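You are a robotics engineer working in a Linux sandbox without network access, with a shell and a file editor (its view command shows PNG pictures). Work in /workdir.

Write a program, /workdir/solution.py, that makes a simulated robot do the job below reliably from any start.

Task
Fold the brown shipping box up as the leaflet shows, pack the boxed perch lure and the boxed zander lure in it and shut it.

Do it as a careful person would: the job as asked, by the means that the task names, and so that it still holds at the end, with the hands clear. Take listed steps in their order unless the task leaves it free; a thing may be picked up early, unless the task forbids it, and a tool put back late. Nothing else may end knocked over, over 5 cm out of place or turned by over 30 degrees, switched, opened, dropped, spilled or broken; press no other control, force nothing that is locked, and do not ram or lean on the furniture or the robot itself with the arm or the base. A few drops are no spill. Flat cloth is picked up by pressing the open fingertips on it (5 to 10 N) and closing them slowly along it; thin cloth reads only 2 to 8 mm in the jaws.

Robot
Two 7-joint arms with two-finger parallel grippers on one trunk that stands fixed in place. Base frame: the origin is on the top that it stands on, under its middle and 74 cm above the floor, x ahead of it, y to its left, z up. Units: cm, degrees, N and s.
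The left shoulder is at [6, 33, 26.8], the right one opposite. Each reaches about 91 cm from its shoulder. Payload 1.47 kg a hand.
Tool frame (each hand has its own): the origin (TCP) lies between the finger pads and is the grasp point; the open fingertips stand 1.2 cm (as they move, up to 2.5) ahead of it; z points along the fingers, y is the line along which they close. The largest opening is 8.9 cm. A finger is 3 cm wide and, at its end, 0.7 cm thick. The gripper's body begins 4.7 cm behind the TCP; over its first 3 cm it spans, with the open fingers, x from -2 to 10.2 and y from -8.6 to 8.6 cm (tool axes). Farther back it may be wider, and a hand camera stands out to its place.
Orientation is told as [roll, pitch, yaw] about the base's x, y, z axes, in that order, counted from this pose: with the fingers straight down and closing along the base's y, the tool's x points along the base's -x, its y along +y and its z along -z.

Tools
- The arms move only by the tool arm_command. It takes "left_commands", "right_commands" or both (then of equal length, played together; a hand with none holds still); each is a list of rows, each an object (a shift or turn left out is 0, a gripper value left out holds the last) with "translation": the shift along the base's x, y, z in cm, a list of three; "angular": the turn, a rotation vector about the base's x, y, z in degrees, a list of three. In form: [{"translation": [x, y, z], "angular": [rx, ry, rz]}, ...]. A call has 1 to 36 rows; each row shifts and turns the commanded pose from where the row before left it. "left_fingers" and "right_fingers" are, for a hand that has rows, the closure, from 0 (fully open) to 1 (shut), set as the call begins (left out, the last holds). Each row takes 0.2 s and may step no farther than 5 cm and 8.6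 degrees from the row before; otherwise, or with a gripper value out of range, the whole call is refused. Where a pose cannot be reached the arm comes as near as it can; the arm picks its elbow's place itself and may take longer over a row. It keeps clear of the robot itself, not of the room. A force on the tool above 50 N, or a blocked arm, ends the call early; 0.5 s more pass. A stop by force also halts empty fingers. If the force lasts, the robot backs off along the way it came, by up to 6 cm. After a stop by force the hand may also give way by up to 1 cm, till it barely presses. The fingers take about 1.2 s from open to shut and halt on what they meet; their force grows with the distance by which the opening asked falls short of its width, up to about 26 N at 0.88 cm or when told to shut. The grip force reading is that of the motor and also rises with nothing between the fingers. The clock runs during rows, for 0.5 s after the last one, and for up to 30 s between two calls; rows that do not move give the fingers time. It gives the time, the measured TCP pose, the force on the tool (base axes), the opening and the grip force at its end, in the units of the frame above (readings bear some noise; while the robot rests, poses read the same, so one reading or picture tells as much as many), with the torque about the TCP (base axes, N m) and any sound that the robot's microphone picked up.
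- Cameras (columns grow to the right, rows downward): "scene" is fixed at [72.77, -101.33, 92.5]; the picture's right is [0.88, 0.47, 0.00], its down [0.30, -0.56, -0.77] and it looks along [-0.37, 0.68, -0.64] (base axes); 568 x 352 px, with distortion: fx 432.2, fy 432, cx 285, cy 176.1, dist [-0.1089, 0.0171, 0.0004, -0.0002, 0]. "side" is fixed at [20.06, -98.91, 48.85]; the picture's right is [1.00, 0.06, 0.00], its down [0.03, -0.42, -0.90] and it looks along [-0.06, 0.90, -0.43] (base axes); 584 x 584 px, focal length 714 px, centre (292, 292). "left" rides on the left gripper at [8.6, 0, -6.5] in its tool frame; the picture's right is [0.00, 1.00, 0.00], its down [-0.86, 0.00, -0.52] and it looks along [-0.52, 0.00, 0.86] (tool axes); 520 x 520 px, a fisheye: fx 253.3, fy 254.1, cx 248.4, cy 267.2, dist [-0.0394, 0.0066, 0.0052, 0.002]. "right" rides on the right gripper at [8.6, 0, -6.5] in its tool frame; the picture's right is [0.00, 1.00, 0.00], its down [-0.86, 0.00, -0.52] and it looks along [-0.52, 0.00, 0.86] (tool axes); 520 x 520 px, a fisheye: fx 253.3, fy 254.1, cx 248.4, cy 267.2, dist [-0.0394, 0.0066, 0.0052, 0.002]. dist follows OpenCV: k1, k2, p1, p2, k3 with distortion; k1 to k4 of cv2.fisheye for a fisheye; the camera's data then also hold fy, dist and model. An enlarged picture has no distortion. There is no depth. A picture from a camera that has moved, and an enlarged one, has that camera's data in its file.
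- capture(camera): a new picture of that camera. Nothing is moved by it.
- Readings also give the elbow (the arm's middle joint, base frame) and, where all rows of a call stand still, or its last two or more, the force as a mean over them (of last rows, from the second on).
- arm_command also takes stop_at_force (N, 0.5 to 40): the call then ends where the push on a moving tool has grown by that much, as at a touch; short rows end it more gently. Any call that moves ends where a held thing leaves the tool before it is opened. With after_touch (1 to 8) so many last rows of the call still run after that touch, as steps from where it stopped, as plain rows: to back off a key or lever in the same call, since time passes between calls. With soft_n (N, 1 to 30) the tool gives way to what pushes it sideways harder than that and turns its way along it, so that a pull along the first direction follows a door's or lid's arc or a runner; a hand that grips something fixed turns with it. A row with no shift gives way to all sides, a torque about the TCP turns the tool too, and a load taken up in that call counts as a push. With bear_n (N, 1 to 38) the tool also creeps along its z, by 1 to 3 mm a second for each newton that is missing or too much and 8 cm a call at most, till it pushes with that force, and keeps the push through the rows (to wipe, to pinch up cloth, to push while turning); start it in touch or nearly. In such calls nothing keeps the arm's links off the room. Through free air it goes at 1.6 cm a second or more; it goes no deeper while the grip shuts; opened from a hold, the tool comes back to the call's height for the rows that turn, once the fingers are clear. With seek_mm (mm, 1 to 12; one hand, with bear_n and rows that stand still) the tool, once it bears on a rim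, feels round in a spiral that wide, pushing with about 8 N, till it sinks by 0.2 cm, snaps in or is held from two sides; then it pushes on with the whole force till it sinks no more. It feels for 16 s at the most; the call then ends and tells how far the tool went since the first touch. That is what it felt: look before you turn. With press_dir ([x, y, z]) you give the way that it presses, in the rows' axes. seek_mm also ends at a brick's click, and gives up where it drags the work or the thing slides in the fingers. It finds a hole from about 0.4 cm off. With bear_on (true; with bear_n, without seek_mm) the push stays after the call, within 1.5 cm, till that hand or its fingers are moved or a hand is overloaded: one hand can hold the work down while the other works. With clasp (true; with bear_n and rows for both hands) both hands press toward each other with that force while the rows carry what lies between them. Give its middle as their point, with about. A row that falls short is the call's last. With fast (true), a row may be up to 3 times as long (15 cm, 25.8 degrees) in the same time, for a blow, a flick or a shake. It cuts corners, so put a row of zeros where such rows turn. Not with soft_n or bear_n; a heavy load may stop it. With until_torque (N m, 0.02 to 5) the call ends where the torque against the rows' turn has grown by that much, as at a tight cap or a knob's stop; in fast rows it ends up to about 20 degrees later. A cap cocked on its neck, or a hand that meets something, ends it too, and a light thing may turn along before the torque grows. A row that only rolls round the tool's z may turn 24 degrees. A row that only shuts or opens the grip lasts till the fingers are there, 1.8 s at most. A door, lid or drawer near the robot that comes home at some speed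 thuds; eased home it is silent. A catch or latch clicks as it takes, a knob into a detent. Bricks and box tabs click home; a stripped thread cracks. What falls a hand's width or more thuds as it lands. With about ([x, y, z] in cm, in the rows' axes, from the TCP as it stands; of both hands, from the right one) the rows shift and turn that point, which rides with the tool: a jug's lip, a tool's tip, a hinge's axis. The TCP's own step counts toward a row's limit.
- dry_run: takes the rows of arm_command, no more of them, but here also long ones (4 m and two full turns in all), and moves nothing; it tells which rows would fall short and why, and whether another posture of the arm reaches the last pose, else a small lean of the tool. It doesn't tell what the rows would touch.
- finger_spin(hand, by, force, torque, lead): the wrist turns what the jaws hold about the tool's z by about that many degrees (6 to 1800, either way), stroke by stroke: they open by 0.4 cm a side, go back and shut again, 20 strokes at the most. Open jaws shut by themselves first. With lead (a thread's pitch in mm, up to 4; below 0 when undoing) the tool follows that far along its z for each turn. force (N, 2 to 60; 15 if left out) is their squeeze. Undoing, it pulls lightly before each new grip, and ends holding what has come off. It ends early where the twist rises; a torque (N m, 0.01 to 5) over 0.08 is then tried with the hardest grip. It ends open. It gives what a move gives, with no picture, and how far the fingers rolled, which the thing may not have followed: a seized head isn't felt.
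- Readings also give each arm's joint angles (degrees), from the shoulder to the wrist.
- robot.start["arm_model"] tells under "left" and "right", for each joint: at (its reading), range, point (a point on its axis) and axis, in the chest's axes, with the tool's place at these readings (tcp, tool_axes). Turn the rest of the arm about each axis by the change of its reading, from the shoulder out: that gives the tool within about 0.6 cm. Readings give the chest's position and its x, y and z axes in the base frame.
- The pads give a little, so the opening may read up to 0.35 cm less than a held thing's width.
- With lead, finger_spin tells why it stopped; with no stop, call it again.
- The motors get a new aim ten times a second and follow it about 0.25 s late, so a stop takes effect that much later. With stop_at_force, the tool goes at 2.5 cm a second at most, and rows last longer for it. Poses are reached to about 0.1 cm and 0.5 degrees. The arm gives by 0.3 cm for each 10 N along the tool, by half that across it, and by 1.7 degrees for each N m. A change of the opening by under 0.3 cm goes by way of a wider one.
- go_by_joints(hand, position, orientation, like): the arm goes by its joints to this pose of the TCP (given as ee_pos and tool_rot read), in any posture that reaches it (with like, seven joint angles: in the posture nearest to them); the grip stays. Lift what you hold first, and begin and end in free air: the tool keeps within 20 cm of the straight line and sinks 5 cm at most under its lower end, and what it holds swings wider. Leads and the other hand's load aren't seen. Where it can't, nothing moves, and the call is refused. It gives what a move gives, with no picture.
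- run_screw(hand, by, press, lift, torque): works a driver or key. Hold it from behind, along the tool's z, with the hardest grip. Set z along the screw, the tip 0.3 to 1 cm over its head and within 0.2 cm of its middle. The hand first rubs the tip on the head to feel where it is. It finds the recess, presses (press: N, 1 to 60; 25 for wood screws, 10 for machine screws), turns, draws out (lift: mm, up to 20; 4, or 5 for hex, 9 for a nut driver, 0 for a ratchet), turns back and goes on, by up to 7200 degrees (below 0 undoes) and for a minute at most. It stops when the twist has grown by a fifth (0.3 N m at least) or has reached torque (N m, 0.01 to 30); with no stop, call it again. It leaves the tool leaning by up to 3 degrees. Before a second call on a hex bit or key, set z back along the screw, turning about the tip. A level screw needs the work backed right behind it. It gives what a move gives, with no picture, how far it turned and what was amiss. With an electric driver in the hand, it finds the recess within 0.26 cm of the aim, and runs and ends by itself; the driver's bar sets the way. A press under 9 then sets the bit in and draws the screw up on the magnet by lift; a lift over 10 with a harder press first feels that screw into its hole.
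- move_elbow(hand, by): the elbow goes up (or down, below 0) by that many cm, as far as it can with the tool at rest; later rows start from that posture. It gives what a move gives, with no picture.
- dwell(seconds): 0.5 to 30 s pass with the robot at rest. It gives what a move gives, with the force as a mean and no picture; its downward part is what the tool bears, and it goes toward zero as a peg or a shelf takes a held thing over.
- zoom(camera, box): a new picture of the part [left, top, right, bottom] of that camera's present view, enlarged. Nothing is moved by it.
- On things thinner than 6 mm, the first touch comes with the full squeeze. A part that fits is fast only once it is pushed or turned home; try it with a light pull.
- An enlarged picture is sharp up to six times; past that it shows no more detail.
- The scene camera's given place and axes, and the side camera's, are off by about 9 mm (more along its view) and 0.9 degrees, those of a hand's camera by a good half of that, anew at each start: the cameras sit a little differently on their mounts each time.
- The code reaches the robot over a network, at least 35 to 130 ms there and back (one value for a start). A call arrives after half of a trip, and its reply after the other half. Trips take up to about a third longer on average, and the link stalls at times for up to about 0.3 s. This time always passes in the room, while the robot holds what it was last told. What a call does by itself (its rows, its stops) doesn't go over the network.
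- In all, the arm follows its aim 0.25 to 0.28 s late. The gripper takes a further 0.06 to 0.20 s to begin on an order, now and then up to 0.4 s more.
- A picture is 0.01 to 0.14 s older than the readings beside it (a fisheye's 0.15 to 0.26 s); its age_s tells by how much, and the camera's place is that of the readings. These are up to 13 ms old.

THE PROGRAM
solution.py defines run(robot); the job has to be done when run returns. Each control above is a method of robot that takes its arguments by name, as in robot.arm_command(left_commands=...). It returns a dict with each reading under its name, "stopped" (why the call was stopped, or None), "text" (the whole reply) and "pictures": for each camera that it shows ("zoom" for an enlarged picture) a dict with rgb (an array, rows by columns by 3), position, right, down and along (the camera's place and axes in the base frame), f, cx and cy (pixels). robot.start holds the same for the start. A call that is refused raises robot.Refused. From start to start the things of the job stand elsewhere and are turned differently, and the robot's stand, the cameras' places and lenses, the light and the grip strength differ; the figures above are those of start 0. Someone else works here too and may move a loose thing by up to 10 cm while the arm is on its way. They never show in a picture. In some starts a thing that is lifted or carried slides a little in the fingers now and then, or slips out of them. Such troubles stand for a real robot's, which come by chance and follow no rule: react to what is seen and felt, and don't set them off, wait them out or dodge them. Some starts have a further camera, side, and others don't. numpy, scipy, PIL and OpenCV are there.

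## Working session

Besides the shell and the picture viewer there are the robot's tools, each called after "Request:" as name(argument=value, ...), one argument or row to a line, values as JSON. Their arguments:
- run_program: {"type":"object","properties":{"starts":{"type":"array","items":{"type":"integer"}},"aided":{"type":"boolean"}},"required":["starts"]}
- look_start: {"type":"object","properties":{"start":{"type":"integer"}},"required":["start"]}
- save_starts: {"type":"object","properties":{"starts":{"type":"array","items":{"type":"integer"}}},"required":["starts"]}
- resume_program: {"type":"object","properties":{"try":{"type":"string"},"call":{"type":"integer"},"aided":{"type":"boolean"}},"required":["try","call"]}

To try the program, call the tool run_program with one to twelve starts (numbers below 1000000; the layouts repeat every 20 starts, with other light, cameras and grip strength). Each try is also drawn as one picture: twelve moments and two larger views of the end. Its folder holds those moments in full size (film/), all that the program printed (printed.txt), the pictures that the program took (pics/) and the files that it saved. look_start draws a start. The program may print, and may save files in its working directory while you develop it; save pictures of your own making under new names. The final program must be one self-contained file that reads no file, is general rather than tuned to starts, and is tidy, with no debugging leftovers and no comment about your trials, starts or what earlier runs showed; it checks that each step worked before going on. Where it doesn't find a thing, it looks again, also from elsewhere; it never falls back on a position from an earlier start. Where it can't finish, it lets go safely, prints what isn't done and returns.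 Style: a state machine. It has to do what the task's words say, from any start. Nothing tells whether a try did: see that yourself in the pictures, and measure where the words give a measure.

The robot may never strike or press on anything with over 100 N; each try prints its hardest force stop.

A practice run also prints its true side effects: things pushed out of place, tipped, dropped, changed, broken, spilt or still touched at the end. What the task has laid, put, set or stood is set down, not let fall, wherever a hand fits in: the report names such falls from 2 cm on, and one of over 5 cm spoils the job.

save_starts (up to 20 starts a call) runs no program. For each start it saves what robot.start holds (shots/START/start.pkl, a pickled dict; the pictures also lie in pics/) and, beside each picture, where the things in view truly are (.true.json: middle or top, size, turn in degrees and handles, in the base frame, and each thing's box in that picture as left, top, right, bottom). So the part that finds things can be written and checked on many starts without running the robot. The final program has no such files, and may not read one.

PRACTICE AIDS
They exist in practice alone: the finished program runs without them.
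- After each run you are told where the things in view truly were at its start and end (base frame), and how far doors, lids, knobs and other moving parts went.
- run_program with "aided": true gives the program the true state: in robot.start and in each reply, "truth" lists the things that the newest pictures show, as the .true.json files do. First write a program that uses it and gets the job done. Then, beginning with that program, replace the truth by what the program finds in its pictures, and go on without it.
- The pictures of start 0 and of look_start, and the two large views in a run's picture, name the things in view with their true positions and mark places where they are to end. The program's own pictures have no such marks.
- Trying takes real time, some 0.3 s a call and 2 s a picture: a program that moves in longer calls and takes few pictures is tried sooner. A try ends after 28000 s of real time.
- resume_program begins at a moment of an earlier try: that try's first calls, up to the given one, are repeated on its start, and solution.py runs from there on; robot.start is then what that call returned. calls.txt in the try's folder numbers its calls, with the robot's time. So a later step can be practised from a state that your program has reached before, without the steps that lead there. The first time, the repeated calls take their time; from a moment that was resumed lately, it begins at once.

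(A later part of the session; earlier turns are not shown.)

```bash
cd /workdir/dev; cat src/b_arm.py; cat hook.py; cat lg.sh sm.sh build.sh
```

```text
# ---------------------------------------------------------------- the robot's shape and reach

SIDE = {'left': 1, 'right': -1}
OTHER = {'left': 'right', 'right': 'left'}
SHOULDER = {hand: vec(6, 33 * side, 26.8) for hand, side in SIDE.items()}
LINKS = vec((0, 0, 0), (0, 0, 29.3), (5.25, 0, 0), (-7.75, 0, 34.25), (0, 0, 0), (-7.6, 0, 9.7), (0, 0, 15))
LOWEST_JOINTS = vec(-170, -110, -170, 55, -170, -90, -170)
HIGHEST_JOINTS = vec(170, 110, 170, 166, 170, 150, 170)
FINGERS_DOWN = np.diag([-1., 1, -1, 1])
WIDEST = 8.9
PAD = 1.55

# Balls that cover the left arm, whose mirror image is the right: (frame, x, y, z, radius).
# Frames 0 to 6 ride on the joints, 7 is the tool.
BALLS = vec((1, 0, 0, 0, 6.5), (1, 0, -8, 0, 5.2), (1, 0, -8, 10, 4.8), (1, 0, 0, 14, 5.8), (1, 0, 0, 26, 5.5),
            (3, 0, 6, 0, 5.2), (3, 0, -0.5, 0, 5.2), (3, -6.5, 6.5, 8, 4.6), (3, -7.7, 0, 13, 5.5),
            (4, 0, 0, -11, 5.5), (4, 0, 3, 0, 4.5), (4, 0, -3, 0, 4.5), (5, -7.6, 0, 0, 4.5), (5, -7.6, 0, 6, 4.2),
            (7, 0, 0, -15, 4), (7, 0, 2, -11, 3.4), (7, 0, -2, -11, 3.4), (7, 0, 3, -6, 2.8), (7, 0, -3, -6, 2.8),
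            (7, -4.4, 0, -10.1, 2.2), (7, 9.2, 0, -8.3, 2.4), (7, 0, 0, -2.5, 2.2), (7, 0, 0, 0.8, 1.7))
BALL_FRAME, RADIUS = BALLS[:, 0].astype(int), BALLS[:, 4]
UPPER_ARM, LOWER_ARM, WRIST_AND_HAND, HAND = slice(0, 5), slice(5, None), slice(10, None), slice(14, None)

# The parts of the robot that never move: (one end, other end, radius).
STAND = [(vec(0, 0, -5), vec(0, 0, 4), 5), (vec(-10, 0, 10), vec(5, 0, 10), 3.2), (vec(0, 0, 10), vec(0, 0, 120), 2),
         (vec(6, 33, -5), vec(6, 33, 18), 6), (vec(6, -33, -5), vec(6, -33, 18), 6)]


def tip_ahead(opening):
    """How far the fingertips stand ahead of the TCP, from the fingers' linkage."""
    angle = math.acos((opening / 2 - 0.9) / 5.5) - math.atan2(4.204, 3.547)
    return 3.547 * math.sin(angle) + 4.204 * math.cos(angle) - 2.99


def finger(point, out, lean=0, corner=0, tilt=0, opening=0):
    """The tool pose with the fingertips at `point` and the camera toward `out`.

    The hand leans toward `out` by `lean` and is tilted round `out` by `tilt`, which leaves the lower tip at that height;
    `corner` picks the pad's edge that is at the point: -1 away from the camera, 1 toward it.
    """
    pose = np.eye(4)
    pose[:3, :3] = np.column_stack([out, np.cross(-Z, out), -Z])
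    tip = vec(corner * PAD, 0, tip_ahead(opening))
    rise = (opening / 2 + 0.68) * abs(cos_sin(tilt)[1])
    return shift(point + rise * Z) @ turn(out, tilt) @ turn(np.cross(Z, out), lean) @ pose @ shift(-tip)


def arm_frames(hand, joints):
    pose, frames = shift(SHOULDER[hand]), []
    for j, link in enumerate(LINKS):
        pose = pose @ turn(Y if j % 2 else -SIDE[hand] * Z, joints[..., j])
        frames.append(pose)
        pose = pose @ shift(link)
    return np.stack(frames + [pose @ turn(Z, 180)], -3)


def tool_pose(hand, joints):
    return arm_frames(hand, joints)[..., 7, :, :]


def arm_balls(hand, joints):
    frames = arm_frames(hand, joints)[..., BALL_FRAME, :3, :]
    return dot(frames[..., :3], BALLS[:, None, 1:4] * (1, SIDE[hand], 1)) + frames[..., 3]


def jaw_balls(tool, opening):
    """The middles of balls of radius 2 that cover the open fingers and their knuckles."""
    return apply(tool, vec(*[(0, side * (opening / 2 + out), z) for side in (1, -1) for out, z in ((0, -0.5), (2.5, -4.5))]))


def joints_for(hand, pose, swivel, wrist, shoulder=-1):
    """The joints for a tool pose, with the elbow swung inboard by `swivel`.

    `wrist` and `shoulder` (1 or -1) pick among the ways to bend these joints; wrist -1 reaches nearer.
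    """
    tool_x, tool_z = pose[..., :3, 0], pose[..., :3, 2]
    swivel, wrist, shoulder = (np.asarray(value)[..., None] for value in (swivel, wrist, shoulder))
    flange = position(pose) - 24.7 * tool_z - SHOULDER[hand]
    centre = flange - wrist * 7.6 * unit(flange * (1, 1, 0))
    upper, fore = 29.77, 35.12
    c, s = cos_sin(swivel * SIDE[hand])
    for _ in range(7):
        bend = np.arccos(np.clip((dot(centre, centre) - upper ** 2 - fore ** 2) / (2 * upper * fore), -1, 1))
        elbow = bend + math.radians(22.91)
        rise = (math.radians(10.16) + np.arctan2(fore * np.sin(bend), upper + fore * np.cos(bend)))[..., None]
        line = unit(centre)
        level = unit(np.cross(Z, line))
        y4 = c * level + s * np.cross(line, level)
        up = np.cross(line, y4)
        z5 = line * np.cos(rise - elbow[..., None]) + up * np.sin(rise - elbow[..., None])
        y6 = wrist * unit(np.cross(z5, tool_z))
        x6 = np.cross(y6, tool_z)
        before, centre = centre, flange + 7.6 * x6
    z3 = line * np.cos(rise) + up * np.sin(rise)
    y2 = shoulder * unit(np.cross(Z, z3))
    sign = -SIDE[hand]
    joints = np.degrees(np.stack([
        sign * np.arctan2(-y2[..., 0], y2[..., 1]), shoulder[..., 0] * np.arccos(np.clip(z3[..., 2], -1, 1)),
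        sign * np.arctan2(-dot(y4, np.cross(y2, z3)), dot(y4, y2)), elbow,
        sign * np.arctan2(-dot(y6, np.cross(y4, z5)), dot(y6, y4)), wrist[..., 0] * np.arccos(np.clip(dot(z5, tool_z), -1, 1)),
        sign * np.arctan2(-dot(tool_x, y6), -dot(tool_x, x6))], -1))
    return np.where(length(centre - before)[..., None] < 0.5, joints, 180.)


def postures(hand, pose):
    joints = joints_for(hand, pose, *block((0, 12, 24, 36, 50, 65), (1, -1), (1, -1)).T)
    return joints[joint_room(joints) > 0]


def follow(hand, joints, poses):
    """The joints along the tool's way when the arm turns them as little as it can, for several first postures."""
    way = []
    for n, pose in enumerate(poses):
        for _ in range(0 if n and np.allclose(pose, poses[n - 1]) else 3):
            frames = arm_frames(hand, joints)
            offset, spin = motion(frames[:, 7], pose)
            axes = np.stack([frames[:, j, :3, 1] if j % 2 else -SIDE[hand] * frames[:, j, :3, 2] for j in range(7)], 1)
            effect = np.concatenate([np.cross(axes, position(frames[:, 7:]) - position(frames[:, :7])), 20 * axes], 2)
            error = np.concatenate([offset, 20 * np.radians(spin)], 1)[..., None]
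            change = effect @ np.linalg.solve(effect.transpose(0, 2, 1) @ effect + 0.5 * np.eye(6), error)
            joints = joints + np.degrees(change[..., 0])
        way.append(np.where(length(error[..., 0])[:, None] < 0.6, joints, 180.))
    return np.stack(way, 1)


def levelled(hand, height, joints):
    """The postures near these that have the fingers pointing down, with the TCP at that height."""
    for _ in range(3):
        tool = tool_pose(hand, joints)
        offset, spin = np.clip(height - tool[:, 2, 3:], -12, 12) * Z, np.degrees(np.cross(tool[:, :3, 2], -Z))
        joints = follow(hand, joints, [moved(tool, offset, spin)])[:, 0]
    return joints


def stays_level(hand, starts, ends):
    """For each start, whether the hand can carry a load from there to one of the ends; the robot will not tip a load."""
    pointing = tool_pose(hand, np.linspace(starts[:, None], np.reshape(ends, (1, -1, 7)), 7))[..., 2, 2]
    return (pointing < np.maximum(pointing[0], pointing[-1]) + 0.08).all(0).any(-1)


def joint_room(joints):
    """The room to the nearest joint limit; 3 degrees count as much as 1 cm."""
    return np.minimum(joints - LOWEST_JOINTS, HIGHEST_JOINTS - joints).min(-1) / 3


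def steadiness(joints):
    """The room to a stretched wrist or shoulder, where the arm follows a way badly."""
    return np.minimum(np.abs(joints[..., 5]) - 10, np.hypot(joints[..., 1], np.abs(joints[..., 2]) - 90) - 21) / 3


def ball_gaps(balls, others, mine=slice(None), theirs=slice(None)):
    a, b = balls[..., mine, :], others[..., theirs, :]
    squares = dot(a, a)[..., :, None] + dot(b, b)[..., None, :] - 2 * a @ np.swapaxes(b, -1, -2)
    return np.sqrt(np.abs(squares)) - RADIUS[mine, None] - RADIUS[theirs]


def stand_distance(points):
    return np.min([segment_distance(points, start, end) - radius for start, end, radius in STAND], 0)


def own_room(balls):
    """How clear an arm is of the robot's stand and of itself."""
    stand = (stand_distance(balls[..., LOWER_ARM, :]) - RADIUS[LOWER_ARM]).min(-1)
    return np.minimum(stand, ball_gaps(balls, balls, WRIST_AND_HAND, UPPER_ARM).min((-1, -2))) - 1


def mutual_room(balls, others, together):
    """How clear the arms are of each other. Hands that work `together` have ways laid out to miss each other."""
    gaps = ball_gaps(balls, others) - 1.5
    if together:
        gaps[..., HAND.start - 2:, HAND.start - 2:] = np.inf
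    return gaps.min((-1, -2))


# ---------------------------------------------------------------- driving the robot

class Hands:
    """Sends moves as poses and keeps the latest readings."""

    def __init__(self, robot):
        self.robot = robot
        self.reading = robot.start
        self.heard = ''
        self.aim = {hand: self.pose(hand) for hand in SIDE}

    def pose(self, hand):
        pose = shift(vec(*self.reading[hand + '_ee_pos']))
        pose[:3, :3] = Rotation.from_euler('xyz', self.reading[hand + '_tool_rot'], degrees=True).as_matrix()
        return pose @ FINGERS_DOWN

    def joints(self, hand):
        return vec(*self.reading[hand + '_joint angles'])

    def force(self, hand):
        return vec(*self.reading[hand + '_force'])

    def opening(self, hand):
        return float(np.clip(self.reading[hand + '_opening'], 0, WIDEST))

    def call(self, tool, **arguments):
        try:
            reply = getattr(self.robot, tool)(**arguments)
        except self.robot.Refused as refusal:
            if 'hand' in arguments:
                raise OutOfReach([arguments['hand']]) from None
            raise Setback(f'{tool} was refused: {refusal}') from None
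        if 'left_ee_pos' in reply:
            self.reading = reply
        self.heard += str(reply.get('heard') or '')
        return reply

    @staticmethod
    def rows(way):
        return [{'translation': offset.tolist(), 'angular': spin.tolist()} for offset, spin in zip(*motion(way[:-1], way[1:]))]

    def check_reach(self, ways):
        """Asks the robot whether the hands can go these ways."""
        some = {hand: way[np.linspace(0, len(way) - 1, min(len(way), 36)).astype(int)] for hand, way in ways.items()}
        reply = self.call('dry_run', **{hand + '_commands': self.rows(np.array([self.aim[hand], *way])) for hand, way in some.items()})
        short = [hand for hand in ways if f'{hand} hand would fall short' in reply['text']]
        if short:
            raise OutOfReach(short)

    def move(self, ways, step=3., angle=8., opening=None, rest=0, **options):
        """Plays the hands' lists of poses together. Returns whether a touch that was asked for ended it."""
        moments = filled_in(side_by_side([[self.aim[hand], *way] for hand, way in ways.items()]), step, angle)
        rows = {hand: self.rows(way) + [{'translation': [0, 0, 0]}] * rest for hand, way in zip(ways, moments.swapaxes(0, 1))}
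        fingers = {hand + '_fingers': 1 - width / WIDEST for hand, width in (opening or {}).items()}
        for first in range(0, max(map(len, rows.values())), 36):
            commands = {hand + '_commands': listed[first:first + 36] for hand, listed in rows.items()}
            reply = self.call('arm_command', **commands, **(fingers if first == 0 else {}), **options)
            short = 'out of reach' in reply['text']
            if short or reply['stopped']:
                self.aim.update({hand: self.pose(hand) for hand in ways})
                if short:
                    raise OutOfReach(ways)
                if 'stop_at_force' not in options or 'blocked' in reply['stopped']:
                    raise Setback(reply['stopped'])
                return True
        self.aim.update({hand: self.pose(hand) if 'bear_n' in options else way[-1] for hand, way in ways.items()})
        return False

    def open(self, widths):
        """Sets the fingers of the hands that are not that wide open already."""
        widths = {hand: width for hand, width in widths.items() if abs(width - self.opening(hand)) > 0.3}
        if widths:
            self.move({hand: [self.aim[hand]] for hand in widths}, opening=widths, rest=4)

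    def jump(self, hand, joints, pose=None):
        """Goes straight by the joints; gives the reason if it is stopped."""
        pose = tool_pose(hand, joints) if pose is None else pose
        angles = Rotation.from_matrix((pose @ FINGERS_DOWN)[:3, :3]).as_euler('xyz', degrees=True)
        reply = self.call('go_by_joints', hand=hand, position=position(pose).tolist(),
                          orientation=angles.tolist(), like=joints.tolist())
        self.aim[hand] = self.pose(hand) if reply['stopped'] else pose
        return reply['stopped']

    def wait(self, seconds):
        self.call('dwell', seconds=seconds)
        self.aim.update({hand: self.pose(hand) for hand in SIDE if length(self.force(hand)) < 2.5})
import pickle, time, os
np.set_printoptions(precision=1, suppress=True, linewidth=200)
CHEAT = False
NAMES = {'lid flap': 'flap', 'right lid wing': 'right wing', 'left lid wing': 'left wing'}
def short(n): return n if n in ('lid', 'flap') else ''.join(w[0] for w in n.split())
class Spy:
    def __init__(s, robot):
        s.r, s.start, s.Refused, s.truth, s.n, s.job, s.clock = robot, robot.start, robot.Refused, {}, 0, None, 0
        s.log = open('log.txt', 'w'); s.note(robot.start); s.last = robot.start; s.looks = 0; s.frame = np.eye(4)
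    def note(s, r):
        s.clock = r.get('clock', s.clock)
        for t in r.get('truth') or []:
            n = t['name'].replace('brown shipping box ', ''); s.truth[NAMES.get(n, n)] = t
    def say(s, *a): print(f'{s.n:3d} {s.clock:5.0f}', *a, file=s.log, flush=True)
    def angles(s): return {n: t['now'] for n, t in s.truth.items() if 'now' in t}
    def place(s, n='brown shipping box'): t = s.truth[n]; return vec(*t['centre'][:2], t['yaw'])
    def __getattr__(s, tool):
        def call(**k):
            before = s.last
            try: r = getattr(s.r, tool)(**k)
            except s.Refused as e: s.n += 1; s.say(tool, 'REFUSED', e, *[f'{a}={np.round(v, 1).tolist()}' for a, v in k.items() if a in ('position', 'orientation', 'like')]); s.refused = k; raise
            s.n += 1; s.note(r)
            if tool in ('arm_command', 'go_by_joints', 'dwell'):
                hs = [h for h in SIDE if h + '_commands' in k or k.get('hand') == h or tool == 'dwell']; out = ''
                frame = np.linalg.inv(s.frame); s.last = r
                for h in SIDE:
                    F = frame[:3, :3] @ vec(*r[h + '_force']); pose = shift(vec(*r[h + '_ee_pos']))
                    pose[:3, :3] = Rotation.from_euler('xyz', r[h + '_tool_rot'], degrees=True).as_matrix(); o = float(np.clip(r[h + '_opening'], 0, 8.9))
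                    tip = position(frame @ backed(pose @ FINGERS_DOWN, -tip_ahead(o)))
                    if h in hs and tool != 'dwell' or length(F) > 2.5: out += f' {h[0]}{"*" * (h in hs)} tip{tip} F{F} o{o:.1f}'
                    if tool == 'arm_command' and h in hs:
                        q0, q1 = vec(*before[h + '_joint angles']), vec(*r[h + '_joint angles']); way = [tool_pose(h, q0)]
                        for row in k[h + '_commands']: way.append(moved(way[-1], vec(*row['translation']), vec(*row.get('angular', [0, 0, 0]))))
                        if r['stopped']: way = [way[0], tool_pose(h, q1)]
                        dev = np.abs(follow(h, q0[None], way[::3] + way[-1:])[0, -1] - q1).max()
                        if dev > 6: out += f' DEV{dev:.0f} q{np.round(q1).astype(int)} mutual{ball_gaps(arm_balls(h, q0), arm_balls(OTHER[h], vec(*r[OTHER[h] + "_joint angles"])), slice(0, 12)).min():.1f}'
                    if tool == 'go_by_joints' and h in hs: out += f' q{np.round(r[h + "_joint angles"]).astype(int)} dq{np.abs(vec(*r[h + "_joint angles"]) - k["like"]).max():.0f}'
                extra = [l for l in r['text'].split('\n') if not l.startswith(('left_', 'right_', 'chest', 'clock', 'truth')) and len(l) < 400 and l.strip()]
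                s.say(tool[:3], *[f'{a}={k[a]}' for a in ('stop_at_force', 'bear_n') if a in k], out, r.get('heard') or '', *[e[:150] for e in extra[:4] if 'allow a turn' not in e] * (bool(r['stopped']) and 'as was asked' not in r['stopped'] or 'reach' in r['text']), '(touch)' * ('as was asked' in str(r['stopped'])))
            if tool == 'dry_run' and 'fall short' in r['text']: s.say('dry_run', r['text'][:500])
            return r
        return call
def watched(robot):
    spy = Spy(robot); job = spy.job = Job(spy); look, measure, prepare, find = job.eyes.look, job.eyes.measure, job.prepare, job.eyes.find
    def state():
        lures = ' '.join(f'{n[0]}{np.round(spy.truth[k]["centre"], 1).tolist()}{spy.truth[k]["yaw"]:.0f}' for n in ('perch', 'zander') if (k := f'boxed {n} lure') in spy.truth and job.step and job.step.lure)
        return f'{spy.place()} ' + ' '.join(f'{short(n)}={a:.0f}' for n, a in sorted(spy.angles().items()) if abs(a) > 1.5) + ' ' + lures if 'brown shipping box' in spy.truth else ''
    def my_look(*cameras):
        P = look(*cameras); spy.looks += 1
        shots = [(p.hand, {k: (cv2.imencode('.png', np.asarray(v))[1] if k == 'rgb' else v) for k, v in p.shot.items()}) for p in P]
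        pickle.dump(dict(shots=shots, reading={k: v for k, v in job.hands.reading.items() if k != 'pictures'}, truth=dict(spy.truth), errors=dict(job.eyes.errors), colour=job.eyes.table_colour,
                         box=job.box and (job.box.place, dict(job.box.angles)), step=job.step and job.step.name, call=spy.n, carrier=job.carrier), open(f'look{spy.looks:03d}.pkl', 'wb'))
        spy.say(f'look{spy.looks}', state()); return P
    def my_measure(thing, P, states):
        got, lead = measure(thing, P, states); true = spy.angles(); off = max(abs(got.angles[n] - true.get(n, got.angles[n])) for n in states[0])
        line = 'measure ' + ' '.join(f'{short(n)} {got.angles[n]:.0f}/{true.get(n, np.nan):.0f}' for n in states[0]) + f' lead {lead:.0f}' + ' OFF' * bool(off > 8); spy.say(line)
        if off > 8: print('   ', line)
        return got, lead
    def my_find(thing, P):
        got = find(thing, P); n = 'brown shipping box' if thing.shape is BLANK else f'boxed {thing.name} lure'
        if n not in spy.truth: spy.say('find', thing.name, got and got.place, 'no truth'); return got
        true = replace(thing, place=spy.place(n), level=0 if thing.shape is BLANK else spy.truth[n]['centre'][2] - 1)
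        if got is None: spy.say('LOST', thing.name, 'true quality %.2f %d' % job.eyes.quality(true, P)); bad = True
        else:
            e = wrap(got.place - true.place); e[2] = e[2] if thing.shape is BLANK else (e[2] + 90) % 180 - 90; bad = length(e[:2]) > .6 or abs(e[2]) > 3
            spy.say('track', thing.name, 'moved', wrap(got.place - thing.place), 'error', e, f'{got.level - true.level:.1f}', 'quality %.2f %d' % job.eyes.quality(got, P), 'BIG' * bool(length(e[:2]) > .4 or abs(e[2]) > 1.6))
        if CHEAT and bad and thing.shape is CARD:
            spy.say('CHEATED'); true.place[2] = thing.place[2] + (true.place[2] - thing.place[2] + 90) % 180 - 90; return true
        return got
    def my_prepare(plan, thing):
        if plan:
            f = getattr(plan.recipe, 'func', plan.recipe).__name__
            rank = [i for i, r in enumerate(job.step.recipes) if r is plan.recipe] if job.step else ''
            line = f'PLAY {f} {job.step.name if job.step else ""} {rank} {plan.hands[0]} {"".join("!" if j[5] < 0 else "." for j in plan.joints)} at {thing.place} score {plan.score:.1f} cpu {time.process_time():.0f}'
            spy.say(line); spy.frame = thing.pose
        return prepare(plan, thing)
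    job.eyes.look, job.eyes.measure, job.prepare, job.eyes.find = my_look, my_measure, my_prepare, my_find
    if spy.clock > 5:
        search = job.eyes.search
        for c in ('left', 'right', 'scene'): job.hands.call('capture', camera=c)
        job.withdraw()
        def my_search(thing, *a): return search(thing.changed(**spy.angles()) if thing.shape is BLANK and job.box is None else thing, *a)
        job.eyes.search = my_search; job.hands.heard = 'click' * (spy.angles().get('wall top', 0) > 79)
        job.packed = {n for n in ('perch', 'zander') if f'boxed {n} lure' in spy.truth and length(spy.place(f'boxed {n} lure')[:2] - spy.place()[:2]) < 6}
    global print
    plain = print
    def print(*a, **k):
        if 'file' in k: return plain(*a, **k)
        if not str(a[0]).startswith('Done'): plain(spy.n, str(a[0])[:130], *a[1:])
        if str(a[0]).startswith(('Setback', 'Not', 'Cannot', 'The')): spy.say(*a)
    return spy, job
LIMIT = 8
def ADJUST(job): pass
def run(robot):
    spy, job = watched(robot); count = job.count; ADJUST(job)
    def limited(what, limit):
        if job.tries['recover'] + len(job.planner.failed) >= LIMIT: raise Stuck('dev limit')
        count(what, limit)
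    job.count = limited
    try: job.run(); job.eyes.look()
    except Exception:
        import traceback; spy.say(traceback.format_exc()); print('CRASH', traceback.format_exc()[-500:])
#!/bin/bash
# lg.sh run from to
awk -v a=$2 -v b=$3 '$1+0>=a && $1+0<=b' /workdir/runs/$1/log.txt | grep -v " dwe" | sed 's/  */ /g; s/\[ /[/g; s/ \]/]/g' | cut -c1-${4:-210}
#!/bin/bash
# sm.sh runprefix : short summary of each log
for d in /workdir/runs/$1*; do echo "== $(basename $d) $(tail -1 $d/log.txt | cut -c1-10)"; grep -E "Setback|Not done|Cannot|CRASH|LOST|OFF|REFUSED|Traceback|leant|The box" $d/log.txt | sed 's/  */ /g' | cut -c1-${2:-170}; grep " look" $d/log.txt | tail -1 | sed 's/  */ /g'; done
#!/bin/bash
cd /workdir; python3 - "$@" <<'P'
import sys,glob
open('solution.py','w').write('\n\n'.join(open(f).read().strip('\n')+'\n' for f in sorted(glob.glob('dev/src/*.py'))+sys.argv[1:]))
P
python3 -m py_compile solution.py && wc -l solution.py
```

```bash
cd /workdir/dev; cat src/h_planner.py
```

```text
# ---------------------------------------------------------------- planning

# The room that a plan leaves, in cm: the least that is reckoned with, what a flipped wrist counts as, and what is liked.
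ENOUGH, FLIPPED, ROOMY = 0.7, 1.2, 1.25


class Rehearsal:
    """A crew that only notes the poses that a recipe goes through and the spots that need the table under them."""

    def __init__(self, thing):
        self.thing, self.moments, self.spots = thing, [], []

    def angle(self, panel):
        return self.thing.angles.get(panel, 0)

    def begin(self, *poses, opening=0, helper_opening=0):
        self.moments, self.openings = [np.array(poses)], (opening, helper_opening if len(poses) > 1 else WIDEST)

    def move(self, ways, **_):
        self.moments += side_by_side([ways.get(role, [pose]) for role, pose in zip((WORKER, HELPER), self.moments[-1])])

    def work(self, *poses, opening=None, **options):
        return self.move({WORKER: poses}, opening=None if opening is None else {WORKER: opening}, **options)

    def lower(self, role, pose):
        if self.move({role: [pose]}, step=1, stop_at_force=6):
            raise Setback('a hand met something on its way down')

    def hold(self, pose, force):
        self.lower(HELPER, backed(pose, 0.9))
        self.land(HELPER, pose, force)
        self.stands_on(pose)

    def land(self, role, pose, force):
        self.move({role: [pose]})

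    def pinch(self, pose, thinnest, thickest):
        self.work(pose, opening=0, rest=4)

    def let_up(self, pose):
        self.move({HELPER: [backed(pose)]})

    def stands_on(self, pose):
        self.spots.append(position(backed(pose, -tip_ahead(0))))

    def wait(self, seconds):
        pass

    def push(self, direction):
        return np.inf

    def shortfall(self):
        return np.zeros(3)


def rehearse(recipe, thing):
    rehearsal = Rehearsal(thing)
    recipe(rehearsal)
    rehearsal.moments = thinned(filled_in(rehearsal.moments * (1 + (len(rehearsal.moments) == 1)), 2, 6), 2, 6)
    return rehearsal


@dataclass
class Plan:
    """A recipe with its hands (worker first) and, for each, the posture, pose and opening to begin with."""
    recipe: object
    hands: tuple
    joints: tuple
    poses: tuple
    openings: tuple
    ways: np.ndarray
    score: float


class Planner:
    """Finds hands and postures for a recipe, and places where the box leaves room for the next steps."""
    STYLES = vec((0, 1), (18, 1), (36, 1), (12, -1), (36, -1))

    def __init__(self, hands, room):
        self.hands, self.room = hands, room
        self.posts = np.minimum(stand_distance(MAP), stand_distance(MAP + 10 * Z))
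        self.failed, self.shunned = [], []
        self.places, self.known = None, {}

    def lay_grid(self, yaw):
        """The places that the box may be brought to; what is found out about them is kept."""
        self.places, self.known = block(range(3, 46, 3), range(-27, 28, 3), yaw + np.arange(0, 360, 10)), {}

    def arm_room(self, hand, joints, picking=False):
        balls = arm_balls(hand, joints)
        gaps = self.room.distance(balls, picking & (np.arange(len(BALLS)) >= len(BALLS) - 2)) - RADIUS
        rooms = [joint_room(joints), own_room(balls), gaps[..., 1:].min(-1)]
        if picking:
            jaws = jaw_balls(tool_pose(hand, joints), WIDEST)
            rooms += [np.minimum(stand_distance(jaws) - 1.5, self.room.to_box(jaws) - 2.5).min(-1),
                      (self.room.to_box(balls) - RADIUS - 1).min(-1)]
        return np.min(rooms, 0), balls

    def support(self, poses, spots):
        return (-on_map(self.room.off_table, apply(poses, vec(*spots))) - 2).min(-1) if spots else np.full(poses.shape[:-2], 9.)

    def parking(self, hand):
        """Postures out of the way, with the camera on the middle of the table."""
        poses = np.array([finger(vec(x, y * SIDE[hand], z), unit(vec(ahead, SIDE[hand], 0)))
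                          for x, y, z, ahead in ((36, 29, 26, 0.5), (36, 33, 33, -1), (44, 32, 33, 0.5), (30, 33, 52, 0.5), (35, 22, 36, 2))])
        joints = np.concatenate([joints_for(hand, poses, swivel, 1) for swivel in (15, 40)])
        return joints[self.arm_room(hand, joints)[0] > 0]

    def plans(self, recipe, thing, workers=tuple(SIDE), needed=0., loaded=None):
        """All plans for a recipe with the thing where it lies; `loaded` gives a worker's postures before or after, with a lure."""
        rehearsal = rehearse(recipe, thing)
        ways = (thing.pose @ rehearsal.moments).swapaxes(0, 1)
        for worker in workers if self.support(thing.pose, rehearsal.spots) >= needed else ():
            hands = (worker, OTHER[worker])
            second = self.tracks(hands[1], ways[1] if len(ways) > 1 else None, False, needed)
            first = self.tracks(worker, ways[0], thing.shape is CARD, needed, loaded and loaded[worker]) if second else []
            for (joints, balls, merit), (others, other_balls, other_merit) in itertools.product(first, second):
                room = mutual_room(balls, other_balls, len(ways) > 1).min()
                if room > needed:
                    poses = (ways[0, 0], ways[1, 0] if len(ways) > 1 else tool_pose(hands[1], others))
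                    score = np.interp(room, (0, 3, 12), (0, 3, 3 + 0.6 * (len(ways) == 1))) + merit + other_merit
                    yield Plan(recipe, hands, (joints, others), poses, rehearsal.openings, ways, score)

    def cast(self, recipes, *terms, **named_terms):
        """The best plan for any of the recipes, or None; the first recipe with a good one is taken."""
        plans = []
        for recipe in recipes:
            plans += self.plans(recipe, *terms, **named_terms)
            if any(plan.score > 5 for plan in plans):
                break
        return max(plans, key=lambda plan: plan.score, default=None)

    def plan(self, step, box, needed=0.):
        return self.cast(step.recipes, box, step.hands, needed) if self.suits(step, box, box.place) else None

    def straight_pick(self, step, lure, box):
        """A plan to pick a lure up such that the hand can go on to set it into the box."""
        loaded = {hand: [plan.joints[0] for recipe in step.recipes for plan in self.plans(recipe, box, [hand], 0.4)] for hand in SIDE}
        return self.cast(either_way(pick_case, grip=GRIPS[0]), lure, [hand for hand in SIDE if loaded[hand]], 0.8, loaded)

    def awkward_pick(self, step, lure, box):
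        """A plan to pick a lure up by any grip and a spot to set it down on, from where it can go straight into the box."""
        spots = list(itertools.islice((spot for spot in self.free_spots(lure, box)[:200] if self.straight_pick(step, spot, box)), 25))
        for needed, grip, hand in itertools.product((0.8, 0), GRIPS, SIDE):
            picks = either_way(pick_case, grip=grip)
            for spot in spots if self.cast(picks, lure, [hand], needed) else ():
                puts = [plan.joints[0] for recipe in either_way(put_case, grip=grip) for plan in self.plans(recipe, spot, [hand], needed + 0.2)]
                plan = puts and self.cast(picks, lure, [hand], needed, {hand: puts})
                if plan:
                    return plan, spot
        return None, None

    def free_spots(self, lure, box):
        """The lure at places on the bare table, first those that have room round them and are near the box."""
        places = block(range(14, 50, 4), range(-48, 49, 4), range(0, 180, 45))
        outline = apply(placed(places), block((-8, -4, 0, 4, 8), (-7, 0, 7), [0]))
        others = [signed_distance(box.footprint()), self.room.low, self.room.tall - 4, self.room.walls, self.posts - 2, -self.room.off_table + 3]
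        room = on_map(np.min(others, 0), outline).min(1)
        cost = length((places - box.place)[:, :2]) + length((places - lure.place)[:, :2]) / 2 - 4 * np.minimum(room, 4)
        return [replace(lure, place=places[n], level=0) for n in np.argsort(cost) if room[n] > 0.5]

    def tracks(self, hand, way, picking, needed, loaded=None):
        """The first postures from which a hand gets through a way (or stands by), each with its balls along it and a merit."""
        joints = self.parking(hand) if way is None else postures(hand, way[0])
        shunned = np.reshape([posture for arm, posture in self.shunned if arm == hand], (-1, 7))
        joints = joints[(self.arm_room(hand, joints)[0] > needed) & (length(joints[:, None] - shunned) > 12).all(1)]
        if loaded and len(joints):
            joints = joints[stays_level(hand, joints, loaded)]
        if not len(joints):
            return []
        joints = joints[:, None] if way is None else follow(hand, joints, way)
        room, balls = self.arm_room(hand, joints, picking)
        room, first = np.minimum(room, steadiness(joints)).min(1), joints[:, 0]
        room = np.minimum(room, np.where(first[:, 5] > 0, 3, FLIPPED))
        merit = room - (first[:, 5] < 0) - length(first - self.hands.joints(hand)) / 200
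        return list(zip(first[room > needed], balls[room > needed], merit[room > needed]))

    def sweep(self, hand, way, poses):
        """Roughly, for each style of posture and each pose of the box: the room that an arm has on a way, and its balls."""
        style, pose = np.indices((len(self.STYLES), len(poses))).reshape(2, -1)
        room, live = np.where(self.STYLES[style, 1] > 0, 3, FLIPPED), np.arange(len(pose))
        balls, before = np.zeros((len(pose), len(way), len(BALLS), 3), np.float32), np.full((len(pose), 7), np.nan)
        for n, tool in enumerate(way):
            if n and np.allclose(tool, way[n - 1]):
                balls[live, n] = balls[live, n - 1]
                continue
            joints = joints_for(hand, poses[pose[live]] @ tool, *self.STYLES[style[live]].T)
            steady = ~(np.abs(joints - before[live]) > 90).any(1)
            before[live], room[live] = joints, np.min([room[live], joint_room(joints) * steady, steadiness(joints)], 0)
            live = live[room[live] > ENOUGH]
            own, balls[live, n] = self.arm_room(hand, before[live])
            room[live] = np.minimum(room[live], own)
            live = live[room[live] > ENOUGH]
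        return room.reshape(len(self.STYLES), -1), balls.reshape(len(self.STYLES), len(poses), *balls.shape[1:])

    def estimate(self, name, recipes, box, numbers, workers=tuple(SIDE)):
        """Roughly, the room (up to 3 cm) that the best of the recipes leaves with the box at these places of the grid."""
        known = self.known.setdefault((name, *workers), np.full(len(self.places), np.nan))
        new = numbers[np.isnan(known[numbers])]
        best, poses = np.full(len(new), ENOUGH), placed(self.places[new])
        for recipe, worker in itertools.product(recipes if len(new) else [], workers):
            rehearsal = rehearse(recipe, box)
            ways = thinned(rehearsal.moments, 7, 25).swapaxes(0, 1)
            room, live, balls = self.support(poses, rehearsal.spots)[None], np.arange(len(new)), None
            for hand, way in list(zip((worker, OTHER[worker]), ways))[::-1]:
                hopeful = (room.max(0) > best[live]) & (best[live] < 2)
                room, live, others = room[:, hopeful], live[hopeful], None if balls is None else balls[:, hopeful]
                if not len(live):
                    break
                own, balls = self.sweep(hand, way, poses[live])
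                room = np.minimum(room[:, None], own)
                if others is not None:
                    a, b, n = np.nonzero(room > best[live])
                    room[a, b, n] = np.minimum(room[a, b, n], mutual_room(others[a, n], balls[b, n], True).min(-1))
                room = room.max(0)
            best[live] = np.maximum(best[live], room.max(0))
        known[new] = best * (best > ENOUGH)
        return known[numbers]

    def box_room(self, box, places):
        """How clear the box is of everything at each place, and how far its flat parts reach under the robot's feet."""
        local, poses = box.shape.surface(box.angles, 3.5)[0], placed(places)
        points, now = apply(poses, local), apply(box.pose, local)
        posts = on_map(self.posts, points)
        room = np.minimum(on_map(np.minimum(self.room.tall, self.room.low), points) - 1.5, np.where(local[:, 2] > 1, posts - 2, 9))
        room = np.minimum(room, on_map(self.room.walls, points) - min(on_map(self.room.walls, now).min(), 2)).min(1)
        return np.minimum(room, self.support(poses, [(0, 7, 0), (-3, -2, 0), (3, -2, 0)]) - 1), np.maximum(0.5 - posts.min(1), 0)

    def suits(self, step, box, places):
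        """Whether at each place the step has not failed twice and the panels that it raises are free of the robot's feet.

        The open lid must also leave a hand room at the board.
        """
        before, after = (BLANK.surface(angles, 3.5)[0] for angles in (box.angles, {**box.angles, **step.leaves}))
        raised = np.concatenate([before, after])[np.tile(length(after - before) > 1, 2)]
        free = on_map(self.posts, apply(placed(places), raised)).min(-1, initial=9) > 1
        if step.lure:
            free &= on_map(self.room.low, apply(placed(places), before[before[:, 2] > 5])).min(-1) > 3.5
        near = [(length((places - place)[..., :2]) < radius) & (np.abs(wrap((places - place)[..., 2])) < 4 * radius)
                for name, place, radius in self.failed if name == step.name]
        return free & (np.sum(near, 0) < 2)

    def gains(self, stages, box, numbers, needed):
        """For these places of the grid, how many of the next steps seem to fit there, with a little extra for spare room."""
        gain, live = np.zeros(len(numbers)), np.arange(len(numbers))
        for stage in stages:
            rooms = np.zeros((len(stage), len(live)))
            for room, step in zip(rooms, stage):
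                suited = self.suits(step, box, self.places[numbers[live]])
                room[suited] = self.estimate(step.name, step.recipes, box, numbers[live[suited]], step.hands)
            gain[live] += ((rooms > needed) * (0.55 + 0.15 * rooms)).sum(0)
            live = live[(rooms > needed).all(0)]
            box = box.changed(**{panel: angle for step in stage for panel, angle in step.leaves.items()})
            if not len(live):
                break
        return gain

    def relocation(self, stages, box, needed):
        """A plan that takes the box toward a place with room for the next steps, where it leaves it and whether that is the goal."""
        grips = {panel: [finger(vec(x, y, 3.1), way * along) for way in (1, -1)] for panel, x, y, along in
                 (('inner wall', 0, -6.3, X), ('right side', 9.4, 0, Y), ('left side', -9.4, 0, Y)) if 75 < box.angles.get(panel, 0) < 105}
        if not grips and np.abs(wrap(self.places[:, 2] - box.place[2])).min() > 2:
            self.lay_grid(box.place[2])
        places = self.places
        start = np.argmin(length(wrap(places - box.place)))
        room, under = self.box_room(box, places)
        passable = room > min(room[start], 0) - 0.3
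        if grips:
            passable[passable] = np.max([self.estimate(panel, [partial(stand_by, pose=grip) for grip in poses], box, np.flatnonzero(passable))
                                         for panel, poses in grips.items()], 0) > 0
        else:
            passable &= places[:, 2] == places[start, 2]
        toll = 1 + np.maximum(3 - room, 0) ** 2 / 2 + under
        passable[start] = True
        costs, _ = cheapest_ways(places, np.where(passable, toll, np.inf), start)
        goals = np.flatnonzero(np.isfinite(costs) & (room > 0) & (length(wrap(places - box.place)) > 1))
        gains = self.gains(stages, box, goals, needed + 0.3)
        for goal in goals[np.argsort(0.006 * costs[goals] + 0.3 * under[goals] - gains - 100 * (gains > 0))][:min(40, (gains > 0).sum())]:
            if not any(self.plan(step, box.changed(places[goal]), max(needed, 0.5)) for step in stages[0]):
                continue
            for _ in range(4):
                costs, before = cheapest_ways(places, np.where(passable, toll, np.inf), start)
                if not np.isfinite(costs[goal]):
                    break
                way = [goal]
                while way[0] != start and before[way[0]] != start:
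                    way.insert(0, before[way[0]])
                for count in sorted({math.ceil(min(len(way), 99 if grips else 4) * share) for share in (1, 0.8, 0.6, 0.45, 0.3, 0.15)})[::-1]:
                    plan = self.cast(self.shoves(box, places[way[:count]], grips), box)
                    if plan:
                        return plan, places[way[count - 1]], count == len(way)
                passable[way[0]] = way[0] == start
        return None

    @staticmethod
    def shoves(box, places, grips):
        """The recipes that take the box through these places."""
        way = np.linalg.inv(box.pose) @ placed(places)
        if grips:
            return [partial(slide_box, grip=grip, way=way) for poses in grips.values() for grip in poses]
        offset = position(way[-1])
        return [partial(drag_blank, press=finger(vec(x, y, 0.3) - offset * (1 / DRAG_SHARE - 1) / 2, out), offset=offset)
                for x, y in ((0, 0), (0, 10), (0, -10), (9, 0), (-9, 0), (0, 19)) for out in (X, Y, -X, -Y)]


def cheapest_ways(places, toll, start):
    """Dijkstra's search over a grid of places that wraps round in yaw; a toll per place weighs the way through it."""
    shape = [len(np.unique(axis)) for axis in places.T]
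    numbers = np.pad(np.arange(len(places)).reshape(shape), ((1, 1), (1, 1), (0, 0)), mode='edge')
    here = np.arange(len(places))
    pairs = np.unique(np.concatenate([np.column_stack([here, np.roll(numbers, step, (0, 1, 2))[1:-1, 1:-1].ravel()])
                                      for step in itertools.product((-1, 0, 1), repeat=3)]), axis=0)
    a, b = pairs[np.isfinite(toll[pairs]).all(1) & (pairs[:, 0] != pairs[:, 1])].T
    weights = length(wrap(places[a] - places[b]) * (1, 1, 0.2)) * (toll[a] + toll[b]) / 2
    return dijkstra(sparse.csr_matrix((weights, (a, b)), (len(places),) * 2), indices=start, return_predecessors=True)
```

```bash
cd /workdir/dev; grep -n "PLAY" ../runs/065_start29/log.txt | cut -c1-150 | tail -12; ./lg.sh 065_start29 245 300 230
```

```text
91: 86   187 PLAY fold_ear fold the right front ear in [0] left .. at [ 38.9 -12.  456.5] score 8.2 cpu 18
117:110   234 PLAY fold_ear fold the left front ear in [0] right .. at [ 39.  -12.  456.6] score 8.5 cpu 20
142:133   280 PLAY slide_box   left .. at [ 39.1 -12.2 456.5] score 7.7 cpu 26
158:149   316 PLAY fold_ear fold the right back ear in [0] right .. at [ 42.  -11.9 226.1] score 7.4 cpu 28
184:173   366 PLAY fold_ear fold the left back ear in [3] right .. at [ 42.2 -12.  226.1] score 4.5 cpu 30
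210:197   415 PLAY slide_box   right .. at [ 42.2 -12.1 225.8] score 6.7 cpu 37
227:214   451 PLAY roll_front roll the front wall over [0] right .. at [ 42.2 -26.9 355.8] score 5.7 cpu 38
260:245   521 PLAY lock_front lock the front wall [0] right .. at [ 42.5 -27.3 355.9] score 6.7 cpu 41
291:271   572 PLAY lock_front lock the front wall [0] right .. at [ 42.7 -28.2 353.8] score 8.5 cpu 45
318:294   617 PLAY slide_box   right .. at [ 43.  -28.5 350.6] score 8.1 cpu 56
334:309   646 PLAY slide_box   right .. at [ 42.5 -31.1 350.5] score 9.6 cpu 58
349:324   666 PLAY lock_front lock the front wall [0] right .. at [ 42.  -20.8 346. ] score 5.3 cpu 59
245 521 look29 [42.4 -27.2 -4.] fw=50 iw=25 lbe=86 lfe=86 ls=87 rbe=87 rfe=86 rs=87 wt=57 
245 521 track box moved [0.1 0. -0.1] error [0.1 0. -0.1] 0.0 quality 0.86 225 
245 521 measure fw 50/50 wt 48/57 iw 49/25 lead 48 OFF
245 521 PLAY lock_front lock the front wall [0] right .. at [42.5 -27.3 355.9] score 6.7 cpu 41
246 527 go_ r* tip[2.5 -10.9 12.4] F[0.4 0.3 1.1] o0.0 q[-24 5 -6 130 40 72 -49] dq6 
247 530 go_ l* tip[-3.6 7. 43.2] F[1. -0.8 0.] o0.0 q[-13 -6 64 102 32 42 -16] dq2 
248 534 go_ l* tip[-1.1 9.2 11.4] F[-0.1 -0.4 -0.2] o0.0 q[50 24 1 106 25 36 -152] dq1 
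249 536 arm r* tip[2.5 -11. 12.5] F[0.8 -0.1 -0.1] o4.5 
253 537 look30 [42.4 -27.2 -4.] fw=50 iw=25 lbe=86 lfe=86 ls=87 rbe=87 rfe=86 rs=87 wt=57 
253 537 track box moved [-0.1 0.2 -0.1] error [0. 0.2 -0.1] 0.0 quality 0.91 302 
254 538 arm l* tip[-1. 9.2 11.4] F[-0.9 -1.1 -0.2] o0.0 r* tip[2.4 -10.8 12.5] F[-0.9 -0.2 -0.5] o4.5 
255 543 arm stop_at_force=6 l* tip[-0.9 5. 1.1] F[0.5 -0.4 0.1] o0.0 
256 545 arm stop_at_force=2 l* tip[-0.9 4.7 0.5] F[0.3 -0.2 0.] o0.0 (touch)
257 547 arm bear_n=22 l* tip[-0.6 4.4 0.3] F[-6.3 6.7 22.8] o0.0 
259 548 look31 [42.7 -27.6 -4.] fw=49 iw=25 lbe=86 lfe=86 ls=87 rbe=87 rfe=86 rs=87 wt=57 
259 548 track box moved [0.4 -0.4 0.5] error [0.2 0.1 0.4] 0.0 quality 0.88 132 
260 552 arm stop_at_force=6 l tip[-0.5 4.3 0.3] F[-4.1 5.1 22.4] o0.0 r* tip[2.7 -10.9 5.8] F[-0.6 0.4 0.2] o4.5 
261 558 arm l tip[-0.5 4.3 0.3] F[-3.1 3.6 21.] o0.0 r* tip[2.7 -4.9 1.7] F[-0.8 -5.2 5.7] o4.7 
262 560 arm l tip[-0.5 4.3 0.3] F[-4.6 4.3 21.1] o0.0 r* tip[2.6 -5.1 1.3] F[-0.8 1.8 1.3] o4.5 stopped in row 4 (right hand): the held thing left the tool; the commanded pose is now the measured one 
262 560 Setback: stopped in row 4 (right hand): the held thing left the tool; the commanded pose is now the measured one.
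264 563 arm l tip[-0.5 4.2 0.3] F[-2.4 4.1 21.7] o0.0 r* tip[2.7 -5.1 1.7] F[-0.6 2.1 0.1] o6.6 
265 566 arm r* tip[2.8 -5.3 12.7] F[0.4 -0.3 0.1] o6.5 stops so far: 1, the hardest at 50 N stopped in row 12 (left hand): the force on the tool passed its limit at 50 N (the readings are from after the stop); the commanded pose i
265 566 Setback: stopped in row 12 (left hand): the force on the tool passed its limit at 50 N (the readings are from after the stop); the commanded pose is now the measured one.
267 568 arm l tip[-0.5 4.3 0.4] F[-0.5 -1.4 2.5] o0.0 r* tip[2.7 -5.2 15.] F[0.1 -0.3 -0.2] o6.5 
268 571 arm l* tip[-0.3 4.4 14.5] F[-0.2 0.4 0.] o0.0 
271 572 look32 [42.5 -28.3 -6.] bw=4 fw=45 iw=24 lbe=86 lfe=86 ls=87 rbe=86 rfe=86 rs=87 wt=57 
271 572 track box moved [-0.1 -0.9 -2.7] error [0.1 0. -0.5] 0.0 quality 0.50 313 
271 572 measure fw 43/45 wt 48/57 iw 35/24 lead 35 OFF
271 572 Not done yet: lock the front wall.
271 572 PLAY lock_front lock the front wall [0] right .. at [42.7 -28.2 353.8] score 8.5 cpu 45
272 578 arm r* tip[2.7 -4.2 14.7] F[-0.2 -0. -0.3] o4.5 
273 580 go_ r* tip[2.5 -11.5 12.5] F[1.2 -0.3 0.] o4.5 q[-30 5 -2 131 40 71 -49] dq2 
274 581 go_ l* tip[-0.9 9.1 11.4] F[0.4 0.6 -0.5] o0.0 q[50 26 0 102 25 38 -154] dq1 
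278 582 look33 [42.5 -28.3 -6.] bw=4 fw=45 iw=24 lbe=86 lfe=86 ls=87 rbe=86 rfe=86 rs=87 wt=57 
278 582 track box moved [-0. -0. -0.1] error [0.1 0.1 -0.3] -0.0 quality 0.55 320 
279 584 arm l* tip[-1.1 9.1 11.5] F[-0.7 -0.4 -0.2] o0.0 r* tip[2.5 -11.4 12.6] F[-0.4 0.3 -0.1] o4.5 
280 589 arm stop_at_force=6 l* tip[-1.1 5. 1.2] F[-0.3 -0.3 0.3] o0.0 
281 591 arm stop_at_force=2 l* tip[-1.2 4.7 0.5] F[-0.2 -0.1 -0.3] o0.0 (touch)
282 594 arm bear_n=22 l* tip[-0.8 4.4 0.3] F[-6.2 7.1 22.4] o0.0 
284 595 look34 [42.9 -28.8 -6.] bw=4 fw=45 iw=24 lbe=86 lfe=86 ls=87 rbe=86 rfe=86 rs=87 wt=57 
284 595 track box moved [0.4 -0.4 0.3] error [0.1 0.2 0.] -0.0 quality 0.69 138 
285 598 arm stop_at_force=6 l tip[-0.7 4.3 0.3] F[-3.4 3.2 21.8] o0.0 r* tip[2.7 -11.7 5.9] F[-0.4 -0. 0.1] o4.5 
286 605 arm l tip[-0.7 4.2 0.3] F[-2.1 4.4 20.6] o0.0 r* tip[2.9 -5.2 1.9] F[0. -6.9 8.4] o4.7 
287 606 arm l tip[-0.7 4.2 0.3] F[-2.4 3. 21.6] o0.0 r* tip[2.9 -5.3 1.5] F[-0. 0.3 0.2] o4.5 stops so far: 1, the hardest at 50 N stopped in row 4 (right hand): the held thing left the tool; the commanded pose is now the measured
287 606 Setback: stopped in row 4 (right hand): the held thing left the tool; the commanded pose is now the measured one.
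289 609 arm l tip[-0.6 4.2 0.3] F[-2.4 2.7 20.5] o0.0 r* tip[2.9 -5.3 1.8] F[0.5 1.8 0.5] o6.5 
290 613 arm l tip[-0.6 4.4 0.3] F[-1.3 3.8 20.5] o0.0 r* tip[2.9 -5.4 15.1] F[0.3 -0.5 -0.1] o6.8 
291 616 arm l* tip[-1.1 4.8 12.9] F[-0.6 -0.2 -0.1] o0.0 
294 617 look35 [42.5 -30.7 -9.] bw=6 fw=42 iw=24 lbe=86 lfe=86 ls=87 rbe=86 rfe=86 rs=87 wt=57 
294 617 track box moved [-0.1 -0. -1.8] error [0.3 2.3 1.1] -0.0 quality 0.45 344 BIG
294 617 measure fw 22/42 wt 36/57 iw 43/24 lead 12 OFF
294 617 Not done yet: lock the front wall.
294 617 PLAY slide_box right .. at [43. -28.5 350.6] score 8.1 cpu 56
295 629 arm r* tip[2.8 -5. 14.6] F[0.8 0.2 0.4] o3.6 
296 630 go_ r* tip[7.6 -5.5 19.7] F[0.1 -0.1 0.] o3.6 q[-4 -13 0 134 3 50 -24] dq2 
297 632 go_ r* tip[9.4 0. 12.1] F[0.5 -0.6 0.1] o3.6 q[2 5 2 126 0 49 -76] dq2 
298 636 go_ l* tip[-16.2 48.5 36.] F[1.3 -0.6 0.8] o0.0 q[-1 -33 15 120 8 92 38] dq0 
299 639 arm l* tip[-16.2 48.5 37.2] F[-0.1 -0.1 0.6] o8.9 
```

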